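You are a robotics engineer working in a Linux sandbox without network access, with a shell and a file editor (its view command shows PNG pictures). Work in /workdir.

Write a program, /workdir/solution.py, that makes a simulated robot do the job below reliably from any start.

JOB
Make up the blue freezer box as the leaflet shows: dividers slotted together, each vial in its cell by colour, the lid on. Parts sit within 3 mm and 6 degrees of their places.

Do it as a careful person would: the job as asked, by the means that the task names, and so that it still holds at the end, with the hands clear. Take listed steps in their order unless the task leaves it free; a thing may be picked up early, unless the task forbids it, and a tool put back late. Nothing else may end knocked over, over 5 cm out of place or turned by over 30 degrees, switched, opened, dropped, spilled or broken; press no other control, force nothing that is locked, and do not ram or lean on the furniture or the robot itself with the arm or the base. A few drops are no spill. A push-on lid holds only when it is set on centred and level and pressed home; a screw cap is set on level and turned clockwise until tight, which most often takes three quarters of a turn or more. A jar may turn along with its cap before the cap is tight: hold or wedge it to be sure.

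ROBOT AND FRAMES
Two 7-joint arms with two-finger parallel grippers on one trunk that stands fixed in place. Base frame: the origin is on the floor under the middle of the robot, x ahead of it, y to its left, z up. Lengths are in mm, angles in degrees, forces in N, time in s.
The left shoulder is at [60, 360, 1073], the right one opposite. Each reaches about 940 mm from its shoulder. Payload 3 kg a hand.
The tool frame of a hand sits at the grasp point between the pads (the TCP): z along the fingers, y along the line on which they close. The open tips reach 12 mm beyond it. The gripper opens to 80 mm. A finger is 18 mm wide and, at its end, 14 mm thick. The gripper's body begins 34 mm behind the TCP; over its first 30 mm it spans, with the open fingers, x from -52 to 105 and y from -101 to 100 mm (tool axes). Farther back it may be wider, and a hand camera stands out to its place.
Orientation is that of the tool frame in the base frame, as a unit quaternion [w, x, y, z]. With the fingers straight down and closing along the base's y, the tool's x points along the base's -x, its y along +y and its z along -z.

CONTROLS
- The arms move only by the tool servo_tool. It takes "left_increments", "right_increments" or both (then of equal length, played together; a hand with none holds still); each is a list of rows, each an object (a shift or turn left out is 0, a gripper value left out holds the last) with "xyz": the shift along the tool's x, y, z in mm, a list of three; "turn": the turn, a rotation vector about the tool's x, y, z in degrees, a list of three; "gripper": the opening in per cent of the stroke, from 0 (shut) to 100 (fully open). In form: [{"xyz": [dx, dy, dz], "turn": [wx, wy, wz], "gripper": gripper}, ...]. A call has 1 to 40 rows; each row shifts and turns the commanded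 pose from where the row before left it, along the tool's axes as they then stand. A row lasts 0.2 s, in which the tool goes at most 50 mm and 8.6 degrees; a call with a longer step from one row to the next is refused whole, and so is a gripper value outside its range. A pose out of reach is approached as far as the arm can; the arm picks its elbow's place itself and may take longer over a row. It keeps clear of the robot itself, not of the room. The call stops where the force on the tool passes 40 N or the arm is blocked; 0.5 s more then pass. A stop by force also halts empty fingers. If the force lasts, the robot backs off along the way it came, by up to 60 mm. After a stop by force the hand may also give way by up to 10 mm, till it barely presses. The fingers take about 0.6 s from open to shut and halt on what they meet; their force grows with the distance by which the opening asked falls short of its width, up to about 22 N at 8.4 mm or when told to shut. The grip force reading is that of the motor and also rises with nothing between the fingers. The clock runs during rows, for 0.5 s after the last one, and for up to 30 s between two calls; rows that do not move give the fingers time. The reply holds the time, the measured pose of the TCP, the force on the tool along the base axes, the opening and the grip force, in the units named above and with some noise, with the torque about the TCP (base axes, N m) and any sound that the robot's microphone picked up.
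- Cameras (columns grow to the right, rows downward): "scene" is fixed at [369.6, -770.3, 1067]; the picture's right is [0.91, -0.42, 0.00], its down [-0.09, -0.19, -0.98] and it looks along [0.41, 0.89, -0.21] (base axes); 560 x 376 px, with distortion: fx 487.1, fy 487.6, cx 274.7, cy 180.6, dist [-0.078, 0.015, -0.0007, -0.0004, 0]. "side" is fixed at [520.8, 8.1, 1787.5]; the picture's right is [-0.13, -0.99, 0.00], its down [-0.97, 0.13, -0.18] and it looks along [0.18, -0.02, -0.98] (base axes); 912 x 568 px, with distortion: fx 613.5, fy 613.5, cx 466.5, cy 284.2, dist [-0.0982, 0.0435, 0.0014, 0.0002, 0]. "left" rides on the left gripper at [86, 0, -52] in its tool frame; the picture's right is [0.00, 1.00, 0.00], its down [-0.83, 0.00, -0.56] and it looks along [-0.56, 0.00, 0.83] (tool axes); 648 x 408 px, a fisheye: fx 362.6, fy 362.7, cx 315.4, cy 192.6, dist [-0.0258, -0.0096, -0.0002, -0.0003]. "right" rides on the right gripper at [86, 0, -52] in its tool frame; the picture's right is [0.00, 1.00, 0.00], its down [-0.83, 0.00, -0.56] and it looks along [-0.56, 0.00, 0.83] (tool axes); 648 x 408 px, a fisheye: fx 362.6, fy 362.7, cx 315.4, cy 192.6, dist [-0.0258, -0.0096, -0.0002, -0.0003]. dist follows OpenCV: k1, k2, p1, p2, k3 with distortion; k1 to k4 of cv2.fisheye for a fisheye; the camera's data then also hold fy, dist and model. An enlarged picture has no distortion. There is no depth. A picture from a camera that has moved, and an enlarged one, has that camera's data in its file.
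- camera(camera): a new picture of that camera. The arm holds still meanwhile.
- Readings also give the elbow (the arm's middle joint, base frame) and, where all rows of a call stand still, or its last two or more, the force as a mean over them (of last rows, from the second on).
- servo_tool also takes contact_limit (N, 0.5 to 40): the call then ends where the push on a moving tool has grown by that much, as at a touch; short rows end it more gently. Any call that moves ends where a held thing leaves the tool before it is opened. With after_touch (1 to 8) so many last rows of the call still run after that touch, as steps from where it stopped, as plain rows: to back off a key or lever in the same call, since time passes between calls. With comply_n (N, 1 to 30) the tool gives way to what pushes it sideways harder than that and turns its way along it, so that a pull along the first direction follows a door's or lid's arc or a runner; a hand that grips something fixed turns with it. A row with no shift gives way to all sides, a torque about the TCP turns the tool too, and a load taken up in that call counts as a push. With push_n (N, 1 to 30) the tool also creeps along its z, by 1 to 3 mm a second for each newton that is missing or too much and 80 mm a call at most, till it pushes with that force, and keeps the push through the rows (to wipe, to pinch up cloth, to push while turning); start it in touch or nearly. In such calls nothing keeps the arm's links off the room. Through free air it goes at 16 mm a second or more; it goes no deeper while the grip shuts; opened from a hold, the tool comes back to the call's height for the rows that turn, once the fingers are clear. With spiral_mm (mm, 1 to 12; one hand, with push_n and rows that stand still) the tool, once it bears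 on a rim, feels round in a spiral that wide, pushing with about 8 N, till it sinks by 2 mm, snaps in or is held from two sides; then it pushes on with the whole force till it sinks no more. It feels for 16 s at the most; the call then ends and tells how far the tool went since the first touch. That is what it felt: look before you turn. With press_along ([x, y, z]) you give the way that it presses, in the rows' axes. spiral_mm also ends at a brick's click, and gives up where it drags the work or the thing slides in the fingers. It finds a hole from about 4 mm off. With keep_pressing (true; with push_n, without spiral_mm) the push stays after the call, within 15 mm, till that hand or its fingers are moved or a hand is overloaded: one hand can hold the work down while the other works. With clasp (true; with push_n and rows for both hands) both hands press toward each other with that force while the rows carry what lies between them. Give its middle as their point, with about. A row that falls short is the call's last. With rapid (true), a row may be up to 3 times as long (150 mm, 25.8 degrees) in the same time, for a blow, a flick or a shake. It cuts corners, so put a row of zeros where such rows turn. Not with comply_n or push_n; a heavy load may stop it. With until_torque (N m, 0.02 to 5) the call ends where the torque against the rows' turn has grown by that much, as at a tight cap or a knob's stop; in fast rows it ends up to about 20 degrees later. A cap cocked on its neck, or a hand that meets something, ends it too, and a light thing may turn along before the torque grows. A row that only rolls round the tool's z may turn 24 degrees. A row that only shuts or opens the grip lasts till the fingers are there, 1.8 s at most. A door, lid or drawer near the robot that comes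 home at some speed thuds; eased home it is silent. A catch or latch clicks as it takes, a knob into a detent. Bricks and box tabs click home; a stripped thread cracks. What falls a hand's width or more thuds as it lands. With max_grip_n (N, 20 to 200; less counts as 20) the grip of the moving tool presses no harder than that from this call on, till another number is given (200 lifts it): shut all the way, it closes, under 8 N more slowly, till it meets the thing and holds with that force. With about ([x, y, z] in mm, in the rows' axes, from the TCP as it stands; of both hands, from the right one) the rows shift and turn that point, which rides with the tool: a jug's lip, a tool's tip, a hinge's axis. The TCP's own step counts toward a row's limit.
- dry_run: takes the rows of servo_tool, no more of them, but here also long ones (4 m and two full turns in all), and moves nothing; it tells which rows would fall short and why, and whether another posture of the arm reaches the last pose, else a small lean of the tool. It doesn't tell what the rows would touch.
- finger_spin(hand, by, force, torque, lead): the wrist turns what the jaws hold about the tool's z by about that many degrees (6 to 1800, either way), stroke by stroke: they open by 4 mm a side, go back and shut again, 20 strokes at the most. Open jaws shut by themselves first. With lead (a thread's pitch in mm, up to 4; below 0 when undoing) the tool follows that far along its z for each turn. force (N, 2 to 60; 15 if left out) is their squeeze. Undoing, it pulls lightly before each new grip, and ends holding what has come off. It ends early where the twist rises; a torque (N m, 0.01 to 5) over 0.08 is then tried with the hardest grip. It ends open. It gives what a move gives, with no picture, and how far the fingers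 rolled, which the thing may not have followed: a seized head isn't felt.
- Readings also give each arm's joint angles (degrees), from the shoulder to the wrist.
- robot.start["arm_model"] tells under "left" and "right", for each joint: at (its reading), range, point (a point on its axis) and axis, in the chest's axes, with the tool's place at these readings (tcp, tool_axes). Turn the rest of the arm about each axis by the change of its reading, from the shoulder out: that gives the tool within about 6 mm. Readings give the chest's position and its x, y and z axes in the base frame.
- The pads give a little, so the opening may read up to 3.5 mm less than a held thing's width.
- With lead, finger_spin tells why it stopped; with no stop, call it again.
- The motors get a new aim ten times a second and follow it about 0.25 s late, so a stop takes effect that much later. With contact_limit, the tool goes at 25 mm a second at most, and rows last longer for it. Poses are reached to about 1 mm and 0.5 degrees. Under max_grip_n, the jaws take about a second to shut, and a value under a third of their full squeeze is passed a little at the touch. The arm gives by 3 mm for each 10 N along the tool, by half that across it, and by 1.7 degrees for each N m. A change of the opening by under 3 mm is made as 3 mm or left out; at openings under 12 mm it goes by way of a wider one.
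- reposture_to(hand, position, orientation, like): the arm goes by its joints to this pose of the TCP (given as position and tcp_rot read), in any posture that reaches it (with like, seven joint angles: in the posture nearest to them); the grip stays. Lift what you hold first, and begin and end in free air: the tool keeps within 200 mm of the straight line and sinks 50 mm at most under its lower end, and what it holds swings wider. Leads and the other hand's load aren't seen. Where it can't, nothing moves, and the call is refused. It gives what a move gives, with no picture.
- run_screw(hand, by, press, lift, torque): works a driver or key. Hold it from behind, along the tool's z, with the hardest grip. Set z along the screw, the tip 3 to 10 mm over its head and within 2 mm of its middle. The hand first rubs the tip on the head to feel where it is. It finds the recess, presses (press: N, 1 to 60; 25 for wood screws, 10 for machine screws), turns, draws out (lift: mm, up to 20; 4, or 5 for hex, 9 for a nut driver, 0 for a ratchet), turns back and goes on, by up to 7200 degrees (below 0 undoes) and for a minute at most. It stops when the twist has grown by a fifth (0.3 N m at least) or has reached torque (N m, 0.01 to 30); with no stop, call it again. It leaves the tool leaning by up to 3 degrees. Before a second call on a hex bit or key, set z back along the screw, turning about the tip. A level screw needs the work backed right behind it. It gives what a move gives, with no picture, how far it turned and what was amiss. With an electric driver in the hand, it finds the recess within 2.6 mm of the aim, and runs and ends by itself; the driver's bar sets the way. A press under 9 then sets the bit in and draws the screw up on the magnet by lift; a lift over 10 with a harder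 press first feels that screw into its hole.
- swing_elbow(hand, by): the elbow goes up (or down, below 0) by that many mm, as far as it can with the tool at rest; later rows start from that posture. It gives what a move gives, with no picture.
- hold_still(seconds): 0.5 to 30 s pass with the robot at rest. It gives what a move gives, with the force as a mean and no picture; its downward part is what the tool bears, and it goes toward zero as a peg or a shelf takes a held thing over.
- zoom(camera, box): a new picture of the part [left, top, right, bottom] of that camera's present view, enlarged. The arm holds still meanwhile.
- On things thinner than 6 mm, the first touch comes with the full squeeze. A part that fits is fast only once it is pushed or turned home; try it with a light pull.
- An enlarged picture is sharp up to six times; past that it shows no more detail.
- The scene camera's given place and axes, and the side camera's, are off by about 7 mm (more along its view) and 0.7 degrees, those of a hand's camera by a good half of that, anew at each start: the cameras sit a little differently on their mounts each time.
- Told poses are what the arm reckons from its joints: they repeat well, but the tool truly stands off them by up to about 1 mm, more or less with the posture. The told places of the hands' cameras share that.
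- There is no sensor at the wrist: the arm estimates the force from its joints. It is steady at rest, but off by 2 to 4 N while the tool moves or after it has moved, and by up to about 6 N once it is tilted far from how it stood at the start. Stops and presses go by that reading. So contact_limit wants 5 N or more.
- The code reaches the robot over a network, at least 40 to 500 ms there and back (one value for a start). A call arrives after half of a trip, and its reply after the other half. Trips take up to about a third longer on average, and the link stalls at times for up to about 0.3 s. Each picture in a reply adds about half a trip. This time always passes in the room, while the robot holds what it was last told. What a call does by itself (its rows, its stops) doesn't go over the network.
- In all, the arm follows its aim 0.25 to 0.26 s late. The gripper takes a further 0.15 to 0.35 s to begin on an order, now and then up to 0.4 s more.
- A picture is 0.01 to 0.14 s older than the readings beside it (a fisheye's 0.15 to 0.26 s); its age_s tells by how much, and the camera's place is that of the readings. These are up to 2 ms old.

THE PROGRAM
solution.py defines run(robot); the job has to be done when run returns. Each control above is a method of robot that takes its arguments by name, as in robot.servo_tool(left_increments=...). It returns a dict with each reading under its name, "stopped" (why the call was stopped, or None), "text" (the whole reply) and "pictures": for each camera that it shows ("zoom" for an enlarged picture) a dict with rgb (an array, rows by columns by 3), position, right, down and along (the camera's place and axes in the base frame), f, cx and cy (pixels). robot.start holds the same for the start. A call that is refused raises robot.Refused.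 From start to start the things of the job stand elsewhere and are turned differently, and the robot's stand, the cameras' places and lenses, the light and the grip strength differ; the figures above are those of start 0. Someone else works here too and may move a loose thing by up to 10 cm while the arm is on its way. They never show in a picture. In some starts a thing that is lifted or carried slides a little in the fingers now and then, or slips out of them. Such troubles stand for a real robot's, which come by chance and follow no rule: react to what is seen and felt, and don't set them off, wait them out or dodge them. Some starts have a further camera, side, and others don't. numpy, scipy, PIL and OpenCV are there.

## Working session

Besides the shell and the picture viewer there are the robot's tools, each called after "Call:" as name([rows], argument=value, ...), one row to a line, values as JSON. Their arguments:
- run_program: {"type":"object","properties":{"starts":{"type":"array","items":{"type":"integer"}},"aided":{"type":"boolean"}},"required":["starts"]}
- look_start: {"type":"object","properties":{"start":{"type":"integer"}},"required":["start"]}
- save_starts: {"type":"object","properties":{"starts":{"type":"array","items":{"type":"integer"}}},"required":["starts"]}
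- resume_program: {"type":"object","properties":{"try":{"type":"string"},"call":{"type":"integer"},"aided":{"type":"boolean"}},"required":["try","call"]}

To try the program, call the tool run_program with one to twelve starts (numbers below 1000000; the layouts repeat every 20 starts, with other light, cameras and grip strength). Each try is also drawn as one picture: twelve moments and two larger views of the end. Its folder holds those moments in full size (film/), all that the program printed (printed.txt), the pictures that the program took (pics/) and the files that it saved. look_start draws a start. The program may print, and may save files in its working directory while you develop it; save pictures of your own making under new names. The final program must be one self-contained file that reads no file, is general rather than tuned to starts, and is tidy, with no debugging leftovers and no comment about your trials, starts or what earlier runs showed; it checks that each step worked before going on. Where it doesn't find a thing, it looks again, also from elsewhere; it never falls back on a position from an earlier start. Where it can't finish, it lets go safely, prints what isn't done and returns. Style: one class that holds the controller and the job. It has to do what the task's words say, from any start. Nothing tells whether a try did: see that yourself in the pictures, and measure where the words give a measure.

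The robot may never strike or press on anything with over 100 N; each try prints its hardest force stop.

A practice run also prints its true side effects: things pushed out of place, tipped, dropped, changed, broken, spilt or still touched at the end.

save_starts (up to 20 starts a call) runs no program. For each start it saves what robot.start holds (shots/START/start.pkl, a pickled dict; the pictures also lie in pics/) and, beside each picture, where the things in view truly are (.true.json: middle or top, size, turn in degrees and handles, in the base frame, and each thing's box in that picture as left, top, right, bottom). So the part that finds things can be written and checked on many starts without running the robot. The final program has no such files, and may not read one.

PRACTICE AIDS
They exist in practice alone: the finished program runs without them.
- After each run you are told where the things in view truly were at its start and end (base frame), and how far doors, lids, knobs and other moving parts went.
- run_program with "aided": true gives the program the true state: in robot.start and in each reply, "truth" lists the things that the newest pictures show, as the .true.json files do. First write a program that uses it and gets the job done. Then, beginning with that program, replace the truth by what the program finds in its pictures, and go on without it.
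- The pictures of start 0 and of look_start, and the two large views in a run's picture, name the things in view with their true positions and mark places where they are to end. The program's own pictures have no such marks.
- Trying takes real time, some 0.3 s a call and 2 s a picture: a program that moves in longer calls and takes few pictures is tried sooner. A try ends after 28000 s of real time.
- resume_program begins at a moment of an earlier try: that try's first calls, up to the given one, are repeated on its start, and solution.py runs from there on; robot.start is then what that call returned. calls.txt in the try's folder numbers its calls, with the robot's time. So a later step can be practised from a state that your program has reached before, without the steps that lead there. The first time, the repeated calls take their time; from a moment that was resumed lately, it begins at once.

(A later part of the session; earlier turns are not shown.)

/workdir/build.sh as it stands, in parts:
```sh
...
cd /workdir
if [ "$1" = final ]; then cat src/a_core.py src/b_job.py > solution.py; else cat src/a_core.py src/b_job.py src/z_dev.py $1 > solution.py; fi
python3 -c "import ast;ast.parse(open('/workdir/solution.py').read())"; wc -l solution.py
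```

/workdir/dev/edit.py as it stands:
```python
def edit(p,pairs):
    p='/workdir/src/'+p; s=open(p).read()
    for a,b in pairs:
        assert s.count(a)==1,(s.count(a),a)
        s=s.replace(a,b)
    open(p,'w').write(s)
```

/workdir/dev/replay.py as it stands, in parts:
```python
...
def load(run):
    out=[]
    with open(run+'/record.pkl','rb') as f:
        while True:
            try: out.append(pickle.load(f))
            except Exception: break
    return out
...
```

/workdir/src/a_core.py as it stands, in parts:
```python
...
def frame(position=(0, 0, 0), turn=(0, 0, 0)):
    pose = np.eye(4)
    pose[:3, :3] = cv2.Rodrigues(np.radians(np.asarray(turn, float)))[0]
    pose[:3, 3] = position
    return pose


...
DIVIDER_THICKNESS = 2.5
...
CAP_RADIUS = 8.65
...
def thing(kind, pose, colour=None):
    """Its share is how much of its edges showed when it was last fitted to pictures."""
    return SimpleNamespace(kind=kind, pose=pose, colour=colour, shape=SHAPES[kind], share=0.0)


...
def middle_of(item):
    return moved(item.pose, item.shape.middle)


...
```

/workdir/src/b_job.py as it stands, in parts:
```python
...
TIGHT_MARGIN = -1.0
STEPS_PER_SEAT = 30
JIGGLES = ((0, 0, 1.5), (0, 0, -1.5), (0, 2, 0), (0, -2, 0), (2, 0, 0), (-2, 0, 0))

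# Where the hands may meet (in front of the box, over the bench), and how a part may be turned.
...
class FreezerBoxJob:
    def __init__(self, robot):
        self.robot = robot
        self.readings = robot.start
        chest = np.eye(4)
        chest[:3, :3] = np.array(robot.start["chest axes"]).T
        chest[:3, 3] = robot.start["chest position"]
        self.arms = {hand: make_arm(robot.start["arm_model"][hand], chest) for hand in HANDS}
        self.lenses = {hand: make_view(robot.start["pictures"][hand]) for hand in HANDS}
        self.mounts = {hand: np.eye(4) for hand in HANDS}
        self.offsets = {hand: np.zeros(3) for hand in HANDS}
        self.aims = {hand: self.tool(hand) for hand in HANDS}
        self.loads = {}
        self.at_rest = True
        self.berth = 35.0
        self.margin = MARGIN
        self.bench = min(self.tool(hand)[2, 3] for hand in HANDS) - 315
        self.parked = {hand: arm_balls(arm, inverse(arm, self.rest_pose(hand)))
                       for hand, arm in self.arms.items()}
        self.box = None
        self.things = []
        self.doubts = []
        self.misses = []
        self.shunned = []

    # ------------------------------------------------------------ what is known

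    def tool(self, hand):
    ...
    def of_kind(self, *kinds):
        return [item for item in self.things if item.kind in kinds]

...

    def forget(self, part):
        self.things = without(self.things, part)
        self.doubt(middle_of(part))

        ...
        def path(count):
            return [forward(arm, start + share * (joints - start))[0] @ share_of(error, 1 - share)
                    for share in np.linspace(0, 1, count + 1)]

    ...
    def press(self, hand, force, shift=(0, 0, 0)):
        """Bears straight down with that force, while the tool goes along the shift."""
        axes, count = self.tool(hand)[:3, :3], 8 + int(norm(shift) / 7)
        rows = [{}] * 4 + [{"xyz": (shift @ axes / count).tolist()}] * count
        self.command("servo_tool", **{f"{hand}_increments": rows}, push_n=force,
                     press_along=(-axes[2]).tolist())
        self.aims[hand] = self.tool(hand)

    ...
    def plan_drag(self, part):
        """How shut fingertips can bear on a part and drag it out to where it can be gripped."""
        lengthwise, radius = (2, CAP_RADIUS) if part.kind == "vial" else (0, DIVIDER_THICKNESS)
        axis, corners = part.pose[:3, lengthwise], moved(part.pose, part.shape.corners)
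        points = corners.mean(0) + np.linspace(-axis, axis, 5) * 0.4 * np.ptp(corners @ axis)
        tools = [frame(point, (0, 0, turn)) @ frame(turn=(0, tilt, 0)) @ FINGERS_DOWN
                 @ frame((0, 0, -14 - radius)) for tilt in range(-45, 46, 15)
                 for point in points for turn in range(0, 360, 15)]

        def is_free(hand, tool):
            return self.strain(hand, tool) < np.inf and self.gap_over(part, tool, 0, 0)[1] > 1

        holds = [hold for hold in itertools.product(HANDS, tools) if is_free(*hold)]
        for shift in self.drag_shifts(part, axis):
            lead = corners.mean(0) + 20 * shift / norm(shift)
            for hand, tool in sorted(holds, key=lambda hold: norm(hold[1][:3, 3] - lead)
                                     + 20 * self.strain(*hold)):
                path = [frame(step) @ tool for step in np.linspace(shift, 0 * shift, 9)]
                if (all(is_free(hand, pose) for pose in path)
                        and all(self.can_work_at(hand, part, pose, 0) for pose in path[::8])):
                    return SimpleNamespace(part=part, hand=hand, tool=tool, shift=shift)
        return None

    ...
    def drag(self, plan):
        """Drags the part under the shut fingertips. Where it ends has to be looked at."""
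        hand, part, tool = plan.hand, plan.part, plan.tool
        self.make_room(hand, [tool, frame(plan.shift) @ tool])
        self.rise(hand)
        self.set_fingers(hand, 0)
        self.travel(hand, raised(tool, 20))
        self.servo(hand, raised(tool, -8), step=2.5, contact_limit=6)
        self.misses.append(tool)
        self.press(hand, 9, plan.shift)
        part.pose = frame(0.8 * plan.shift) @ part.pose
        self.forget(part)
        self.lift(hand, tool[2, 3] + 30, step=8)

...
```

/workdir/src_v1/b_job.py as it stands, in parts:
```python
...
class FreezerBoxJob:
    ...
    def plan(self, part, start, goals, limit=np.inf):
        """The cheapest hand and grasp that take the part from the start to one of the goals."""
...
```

```bash
cd /workdir; head -5 runs/042_start538/calls.txt | cut -c1-200; wc -l runs/042_start538/calls.txt; grep -n -i "drag" runs/042_start538/log.txt | cut -c1-260 | head -30; for d in runs/03[0-9]_* runs/04*; do n=$(grep -c -i "drag" $d/log.txt 2>/dev/null); [ -n "$n" ] && [ "$n" != "0" ] && echo $d $n $(grep -h "made up\|Not in place" $d/printed.txt | cut -c1-50); done; cat src/z_dev.py
```

```text
1 2.9 s reposture_to
2 4.4 s reposture_to
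3 5.7 s hold_still
4 6.1 s camera
5 6.6 s camera
448 runs/042_start538/calls.txt
runs/030_start105 2


# ================================================================ development harness
import pickle as _pickle, time as _time, traceback as _tb, sys as _sys
np.set_printoptions(precision=2, suppress=True, linewidth=200)
_fit = fit
_LOG = SimpleNamespace(dump=None, truth=[], calls=0, hook=None, t0=_time.time())


def fit(views, item, things, spread):
    before = item.pose
    q = _fit(views, item, things, spread)
    d = inv(before) @ item.pose
    caller = _sys._getframe(1)
    while caller.f_code.co_name in ("shows", "best_fit", "<listcomp>", "<genexpr>"):
        caller = caller.f_back
    print(f"   [{_LOG.calls}] fit {caller.f_code.co_name} {item.colour or ''} {item.kind} n={len(views)} q={q:.2f}",
          "at", item.pose[:3, 3], f"yaw {yaw_of(item.pose):.1f} lean {lean_of(item.pose):.1f}",
          "d", moved(d, item.shape.middle) - item.shape.middle, turn_of(d))
    if _LOG.hook:
        _LOG.hook(views, item, things, q, caller.f_code.co_name)
    return q


class _Recorder:
    def __init__(self, robot):
        self._robot, self.start, self.Refused = robot, robot.start, robot.Refused
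        self._file = None if type(robot).__name__ == "Replay" else open("record.pkl", "wb")
        self._save("start", {}, robot.start)

    def _save(self, name, arguments, reply):
        if self._file:
            slim = dict(reply)
            slim["pictures"] = {k: {**p, "rgb": cv2.imencode(".png", p["rgb"], [16, 1])[1] if name == "start" else None}
                                for k, p in reply.get("pictures", {}).items()}
            _pickle.dump((name, arguments, slim), self._file)
            self._file.flush()

    def __getattr__(self, name):
        def call(**arguments):
            try:
                reply = getattr(self._robot, name)(**arguments)
            except self.Refused as error:
                print(f"   [{_LOG.calls}] REFUSED {name}: {error}")
                self._save("refused", arguments, {"text": str(error)})
                raise
            _LOG.calls += 1
            if name in ("camera", "zoom") and reply.get("truth"):
                _LOG.truth = (_LOG.truth + [reply["truth"]])[-4:]
            self._save(name, arguments, reply)
            if name not in ("camera", "zoom", "hold_still"):
                hand = arguments.get("hand") or ("left" if "left_increments" in arguments else "right")
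                extra = {k: v for k, v in arguments.items() if k in ("contact_limit", "push_n", "max_grip_n")}
                sound = [reply["heard"]] if reply.get("heard") else []
                print(f"   [{_LOG.calls}] t={reply.get('time')} {name[:5]} {hand}", reply[hand + "_position"], "w", reply[hand + "_grip_width"],
                      "F", reply[hand + "_wrist_force"], extra or "", reply["stopped"] or "", *sound)
            return reply
        return call


def run(robot):
    import contextlib
    job = _make(_Recorder(robot))
    _LOG.job = job
    stock = job.take_stock

    def take_stock(views, place):
        if len(job.of_kind("lid", "vial")) and (_LOG.dump or type(robot).__name__ != "Replay"):
            slim = [SimpleNamespace(**{**vars(v), "tones": None, "rgb": cv2.imencode(".png", v.rgb)[1]}) for v in views]
            truth = list({(t["name"], tuple(t["centre"])): t for ts in _LOG.truth for t in ts}.values())
            _pickle.dump(dict(views=slim, truth=truth, bench=job.bench, where=place, things=[(t.kind, t.pose, t.colour) for t in job.things]),
                         open(f"{_LOG.dump or '.'}/stock{_LOG.calls}.pkl", "wb"))
        stock(views, place)
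        seen = {(t["name"], tuple(t["centre"])): t for ts in _LOG.truth for t in ts}
        for (name, centre), t in seen.items():
            kind = next((k for k in PARTS if k in name and "board" not in name), None)
            if kind:
                height = {"vial": 31, "lid": 33}.get(kind, 20)
                off = min([norm(moved(p.pose, (0, 0, height)) - centre) for p in job.of_kind(kind)] + [999])
                if off > 3.5 and norm(np.array(centre)[:2] - place[:2]) < 200:
                    print(f"   [{_LOG.calls}] UNKNOWN {name} at {centre} tilt {t.get('tilt')} off {off:.0f}")

    job.take_stock = take_stock
    live = type(robot).__name__ != "Replay"
    with (open("log.txt", "w", buffering=1) if live else contextlib.nullcontext(_sys.stdout)) as out:
        with contextlib.redirect_stdout(out):
            try:
                _main(job)
            except Exception:
                _tb.print_exc(file=_sys.stdout)
            if live:
                _pickle.dump(dict(things=[(t.kind, t.pose, t.colour) for t in job.things], bench=job.bench), open("end.pkl", "wb"))
            print("real", round(_time.time() - _LOG.t0), "cpu", round(_time.process_time()), "sim", job.readings.get("time"))
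    if live:
        lines = [l.strip() for l in open("log.txt") if not l.startswith("   [") and not l.startswith(" ")]
        print("\n".join(lines)[-400:])


def _main(job):
    job.run()


def _make(robot):
    return FreezerBoxJob(robot)
```

```bash
cd /workdir; grep -n -B1 -A1 "push_n': 9" runs/042_start538/log.txt | cut -c1-200 | head -40; grep "take_stock  divider board" runs/042_start538/log.txt | cut -c1-140 | head -20; for d in runs/03[0-9]_* runs/04*; do n=$(grep -c "push_n': 9" $d/log.txt 2>/dev/null); [ -n "$n" ] && [ "$n" != "0" ] && echo $d $n $(grep -h "made up\|Not in place" $d/printed.txt | cut -c1-50); done
```

```text
188-   [135] t=271.5 servo left [816.1, 270.9, 779.7] w 0.0 F [-0.9, 2.5, 2.1] {'contact_limit': 6} stopped in row 9 (left hand): the force on the tool changed by as much as was asked; the commanded p
189:   [136] t=279.8 servo left [732.4, 428.6, 752.7] w 0.0 F [1.2, -5.7, 6.3] {'push_n': 9} 
190-   [137] t=282.0 servo left [731.1, 431.3, 803.8] w 0.0 F [-0.2, 0.6, 1.9]  
--
389-   [181] t=433.1 servo left [806.7, 270.9, 779.6] w 0.0 F [-0.5, 0.6, 1.2] {'contact_limit': 6} stopped in row 10 (left hand): the force on the tool changed by as much as was asked; the commanded 
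390:   [182] t=441.3 servo left [742.8, 435.6, 762.3] w 0.0 F [0.3, -5.0, 9.1] {'push_n': 9} 
391-   [183] t=443.4 servo left [740.8, 438.0, 801.2] w 0.0 F [-0.4, 0.3, 1.7]  
--
454-   [202] t=496.9 servo left [794.0, 312.4, 780.7] w 0.0 F [0.0, 0.8, 0.9] {'contact_limit': 6} stopped in row 11 (left hand): the force on the tool changed by as much as was asked; the commanded p
455:   [203] t=503.6 servo left [841.0, 203.5, 754.4] w 0.0 F [-1.7, 1.0, 1.6] {'push_n': 9} 
456-   [204] t=505.8 servo left [840.3, 203.5, 807.0] w 0.0 F [-0.3, 0.3, -0.9]  
--
516-   [222] t=567.7 servo left [792.2, 319.2, 778.9] w 0.0 F [-0.3, -0.3, 1.3] {'contact_limit': 6} stopped in row 11 (left hand): the force on the tool changed by as much as was asked; the commanded
517:   [223] t=574.7 servo left [739.8, 444.6, 762.6] w 9.9 F [-1.3, 0.1, 2.7] {'push_n': 9} stopped in row 31 (left hand): the force on the tool passed its limit at 40 N (the readings are from after 
518-   [224] t=576.8 servo left [739.7, 443.3, 806.7] w 0.0 F [-0.7, 0.1, 0.8]  
--
556-   [242] t=630.0 servo left [797.2, 284.3, 782.2] w 0.0 F [-0.8, -0.6, 2.6] {'contact_limit': 6} stopped in row 10 (left hand): the force on the tool changed by as much as was asked; the commanded
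557:   [243] t=637.5 servo left [889.0, 401.5, 775.1] w 0.0 F [-6.0, -3.2, 11.3] {'push_n': 9} 
558-   [244] t=639.3 servo left [889.8, 402.4, 802.0] w 0.0 F [-0.7, 0.6, 1.3]  
--
610-   [263] t=694.8 servo left [842.0, 430.7, 779.3] w 0.0 F [-0.4, -0.2, 2.2] {'contact_limit': 6} stopped in row 11 (left hand): the force on the tool changed by as much as was asked; the commanded
611:   [264] t=703.0 servo left [724.7, 557.7, 762.5] w 0.0 F [6.7, -6.2, 7.6] {'push_n': 9} 
612-   [265] t=705.1 servo left [721.3, 561.4, 800.9] w 0.0 F [-1.5, -0.4, -1.0]  
--
672-   [284] t=766.6 servo left [842.4, 431.6, 785.0] w 0.0 F [0.4, 0.9, 3.1] {'contact_limit': 6} stopped in row 8 (left hand): the force on the tool changed by as much as was asked; the commanded po
673:   [285] t=771.0 servo left [883.8, 389.5, 755.2] w 0.0 F [1.5, 0.5, 0.2] {'push_n': 9} stopped in row 18 (left hand): the force on the tool passed its limit at 40 N (the readings are from after t
674-   [286] t=773.2 servo left [884.2, 389.5, 804.2] w 0.0 F [1.2, 1.1, 0.7]  
--
717-   [304] t=820.6 servo left [843.0, 432.2, 785.2] w 0.0 F [-0.2, 1.6, 2.6] {'contact_limit': 6} stopped in row 8 (left hand): the force on the tool changed by as much as was asked; the commanded p
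718:   [305] t=825.3 servo left [887.3, 385.9, 755.2] w 0.0 F [-0.9, 0.7, 0.9] {'push_n': 9} stopped in row 19 (left hand): the force on the tool passed its limit at 40 N (the readings are from after 
719-   [306] t=827.5 servo left [887.8, 386.2, 805.2] w 0.0 F [-0.1, 0.0, -1.1]  
--
760-   [324] t=877.1 servo left [844.4, 430.9, 785.1] w 0.0 F [1.5, 0.8, 0.3] {'contact_limit': 6} stopped in row 7 (left hand): the force on the tool changed by as much as was asked; the commanded po
761:   [325] t=882.4 servo left [885.4, 356.7, 755.3] w 9.1 F [0.5, -0.2, 2.1] {'push_n': 9} stopped in row 22 (left hand): the force on the tool passed its limit at 40 N (the readings are from after 
762-   [326] t=884.6 servo left [885.7, 356.8, 804.2] w 0.0 F [-0.4, 0.7, 0.6]  
--
811-   [344] t=932.1 servo left [849.6, 417.0, 784.9] w 0.0 F [0.4, 1.5, 3.5] {'contact_limit': 6} stopped in row 7 (left hand): the force on the tool changed by as much as was asked; the commanded po
812:   [345] t=936.6 servo left [880.6, 357.1, 755.4] w 10.3 F [0.8, -0.1, 0.8] {'push_n': 9} stopped in row 19 (left hand): the force on the tool passed its limit at 40 N (the readings are from after
813-   [346] t=938.8 servo left [880.2, 357.4, 804.1] w 0.0 F [1.3, 0.6, -0.2]  
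--
   [61] fit take_stock  divider board n=4 q=0.68 at [801.54 279.98 740.21] yaw -62.1 lean 0.0 d [ 0.01  0.03 -0.09] [-0.01 -0.    0.  ]
   [101] fit take_stock  divider board n=4 q=0.76 at [801.89 280.46 740.09] yaw -62.3 lean 0.0 d [-0.25  0.54 -0.11] [ 0.02  0.   -0.27]
   [152] fit take_stock  divider board n=4 q=0.57 at [792.29 281.82 740.2 ] yaw -67.7 lean 0.0 d [-5.67 -7.87  0.11] [ 0.   -0.   -5.36]
   [165] fit take_stock  divider board n=4 q=0.70 at [786.97 294.1  740.18] yaw -67.7 lean 0.0 d [-13.38  -0.26  -0.03] [ 0.   -0.   -0.02]
   [177] fit take_stock  divider board n=4 q=0.79 at [786.88 295.76 740.13] yaw -67.7 lean 0.0 d [-1.57  0.55 -0.04] [-0.01  0.01  0.06]
   [198] fit take_stock  divider board n=4 q=0.37 at [792.36 296.81 740.21] yaw -66.9 lean 0.0 d [1.12 5.46 0.07] [-0.    0.    0.79]
   [218] fit take_stock  divider board n=4 q=0.74 at [768.17 350.43 740.18] yaw -67.3 lean 0.0 d [ 3.83 -1.01 -0.17] [ 0.    0.01 -0.78]
   [238] fit take_stock  divider board n=4 q=0.74 at [764.25 353.91 740.14] yaw -67.6 lean 0.0 d [-4.73 -2.26 -0.04] [-0.   -0.02 -0.33]
   [259] fit take_stock  divider board n=4 q=0.18 at [764.45 354.27 740.16] yaw -66.9 lean 0.0 d [-0.26  0.31  0.03] [0.  0.  0.7]
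   [280] fit take_stock  divider board n=4 q=0.35 at [834.87 435.97 740.4 ] yaw -45.6 lean 0.0 d [1.94 6.83 0.06] [-0.    0.01  1.7 ]
   [300] fit take_stock  divider board n=4 q=0.75 at [779.57 492.8  740.19] yaw -45.5 lean 0.0 d [-0.64  0.21 -0.13] [ 0.01  0.01 -0.08]
   [320] fit take_stock  divider board n=4 q=0.77 at [779.57 492.71 740.07] yaw -45.6 lean 0.0 d [ 0.07 -0.06 -0.12] [ 0.01  0.01 -0.06]
   [340] fit take_stock  divider board n=4 q=0.72 at [786.7  481.11 739.91] yaw -47.1 lean 0.0 d [13.27 -3.03 -0.15] [-0.    0.01 -1.56]
   [360] fit take_stock  divider board n=4 q=0.78 at [787.43 479.62 739.83] yaw -47.5 lean 0.0 d [ 1.59 -0.47 -0.08] [ 0.01  0.01 -0.37]
   [380] fit take_stock  divider board n=4 q=0.78 at [787.54 479.14 739.79] yaw -47.6 lean 0.1 d [ 0.44 -0.25 -0.04] [ 0.02  0.01 -0.09]
   [400] fit take_stock  divider board n=4 q=0.81 at [787.5  478.78 739.77] yaw -47.6 lean 0.1 d [ 0.24 -0.28 -0.02] [0.03 0.01 0.01]
   [420] fit take_stock  divider board n=4 q=0.78 at [787.68 479.26 739.69] yaw -47.6 lean 0.1 d [-0.23  0.45 -0.07] [ 0.    0.01 -0.05]
   [440] fit take_stock  divider board n=4 q=0.75 at [791.31 473.22 739.6 ] yaw -49.0 lean 0.1 d [ 6.91 -1.38 -0.09] [-0.01  0.01 -1.39]
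runs/032_start301 1 Not in place: long divider, short divider, short d
runs/032_start304 1 Not in place: long divider, short divider, short d
runs/034_start343 1 The freezer box is made up.
runs/034_start352 2 The freezer box is made up.
runs/034_start354 1 The freezer box is made up.
runs/039_start510 2 The freezer box is made up.
runs/039_start514 1 The freezer box is made up.
runs/042_start538 15 Not in place: long divider, short divider, short d
runs/042_start543 9 Not in place: purple vial, red vial, lid.
```

```bash
cd /workdir; cp src/b_job.py dev/b_job_before_dragcap.py; sed -n 1,40p src/a_core.py; cat > /tmp/e.py <<'EOF'
import sys; sys.path.insert(0,'dev')
from edit import edit
edit('b_job.py',[
("STEPS_PER_SEAT = 30\n","STEPS_PER_SEAT = 30\nMOST_DRAGS = 5\n"),
("        self.shunned = []\n\n","        self.shunned = []\n        self.drags = []\n\n"),
('''    def forget(self, part):
''','''    def board_places(self):
        return np.array([middle_of(board) for board in self.of_kind("divider board", "vial board")])

    def may_drag(self):
        """Dragging ends after a few times, and as soon as a board has slid along with a part."""
        return len(self.drags) < MOST_DRAGS and all(
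            norm(self.board_places() - before, axis=1).max() < 15 for before in self.drags)

    def forget(self, part):
'''),
('''        lengthwise, radius = (2, CAP_RADIUS) if part.kind == "vial" else (0, DIVIDER_THICKNESS)
''','''        if not self.may_drag():
            return None
        lengthwise, radius = (2, CAP_RADIUS) if part.kind == "vial" else (0, DIVIDER_THICKNESS)
'''),
('''        self.misses.append(tool)
        self.press(hand, 9, plan.shift)
''','''        self.misses.append(tool)
        self.drags.append(self.board_places())
        self.press(hand, 9, plan.shift)
'''),
])
EOF
python3 /tmp/e.py; diff dev/b_job_before_dragcap.py src/b_job.py; awk 'length>100' src/a_core.py src/b_job.py; ./build.sh final; python3 -m pyflakes solution.py 2>&1 | head; python3 - <<'EOF'
import sys; sys.path.insert(0,'/workdir')
import importlib.util, numpy as np, pickle
spec=importlib.util.spec_from_file_location('s','/workdir/solution.py'); s=importlib.util.module_from_spec(spec); spec.loader.exec_module(s)
import glob
st=pickle.load(open(sorted(glob.glob('/workdir/shots/*/start.pkl'))[0],'rb'))
class R: start=st
j=s.FreezerBoxJob(R())
j.things=[s.thing("divider board",s.frame((800,280,740))),s.thing("vial board",s.frame((800,-280,740)))]
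print(j.may_drag()); j.drags.append(j.board_places()); print(j.may_drag())
j.things[0].pose=s.frame((800,300,740)); print(j.may_drag())
EOF
grep -c "^class " solution.py; grep -n "pickle\|open(\|truth" solution.py | head
```

```text
"""Make up the blue freezer box: long dividers, short dividers, vials, lid.

Every part has a small edge model that is fitted to the pictures of the hand
cameras. Over the box, the carrying hand and the free hand both look at the
part and the box, so each part is aimed by where it truly hangs in the fingers.
Lengths are in mm, angles in degrees; a pose is a 4 x 4 matrix in the base frame.
"""
import collections
import contextlib
import functools
import itertools
import math
from types import SimpleNamespace

import cv2
import numpy as np
from numpy.linalg import inv, norm
from scipy.optimize import least_squares
from scipy.spatial.transform import Rotation

HANDS = ("left", "right")
OTHER = {"left": "right", "right": "left"}


# ---------------------------------------------------------------- frames

def frame(position=(0, 0, 0), turn=(0, 0, 0)):
    pose = np.eye(4)
    pose[:3, :3] = cv2.Rodrigues(np.radians(np.asarray(turn, float)))[0]
    pose[:3, 3] = position
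    return pose


def spin(angle):
    return frame(turn=(0, 0, angle))


def raised(pose, height):
    return frame((0, 0, height)) @ pose

26a27
> MOST_DRAGS = 5
57a59
>         self.drags = []
111a114,121
>     def board_places(self):
>         return np.array([middle_of(board) for board in self.of_kind("divider board", "vial board")])
> 
>     def may_drag(self):
>         """Dragging ends after a few times, and as soon as a board has slid along with a part."""
>         return len(self.drags) < MOST_DRAGS and all(
>             norm(self.board_places() - before, axis=1).max() < 15 for before in self.drags)
> 
860a871,872
>         if not self.may_drag():
>             return None
940a953
>         self.drags.append(self.board_places())
2094 solution.py
python3.13: No module named pyflakes
True
True
False
1
```

```bash
cd /workdir; cp solution.py dev/final_candidate_B.py; md5sum solution.py; ls runs | grep -E "start4(2|3|4)[0-9]$" | head
```

```text
5b24f0e9768ff7f2594dee6bb8e7fcc5  solution.py
```

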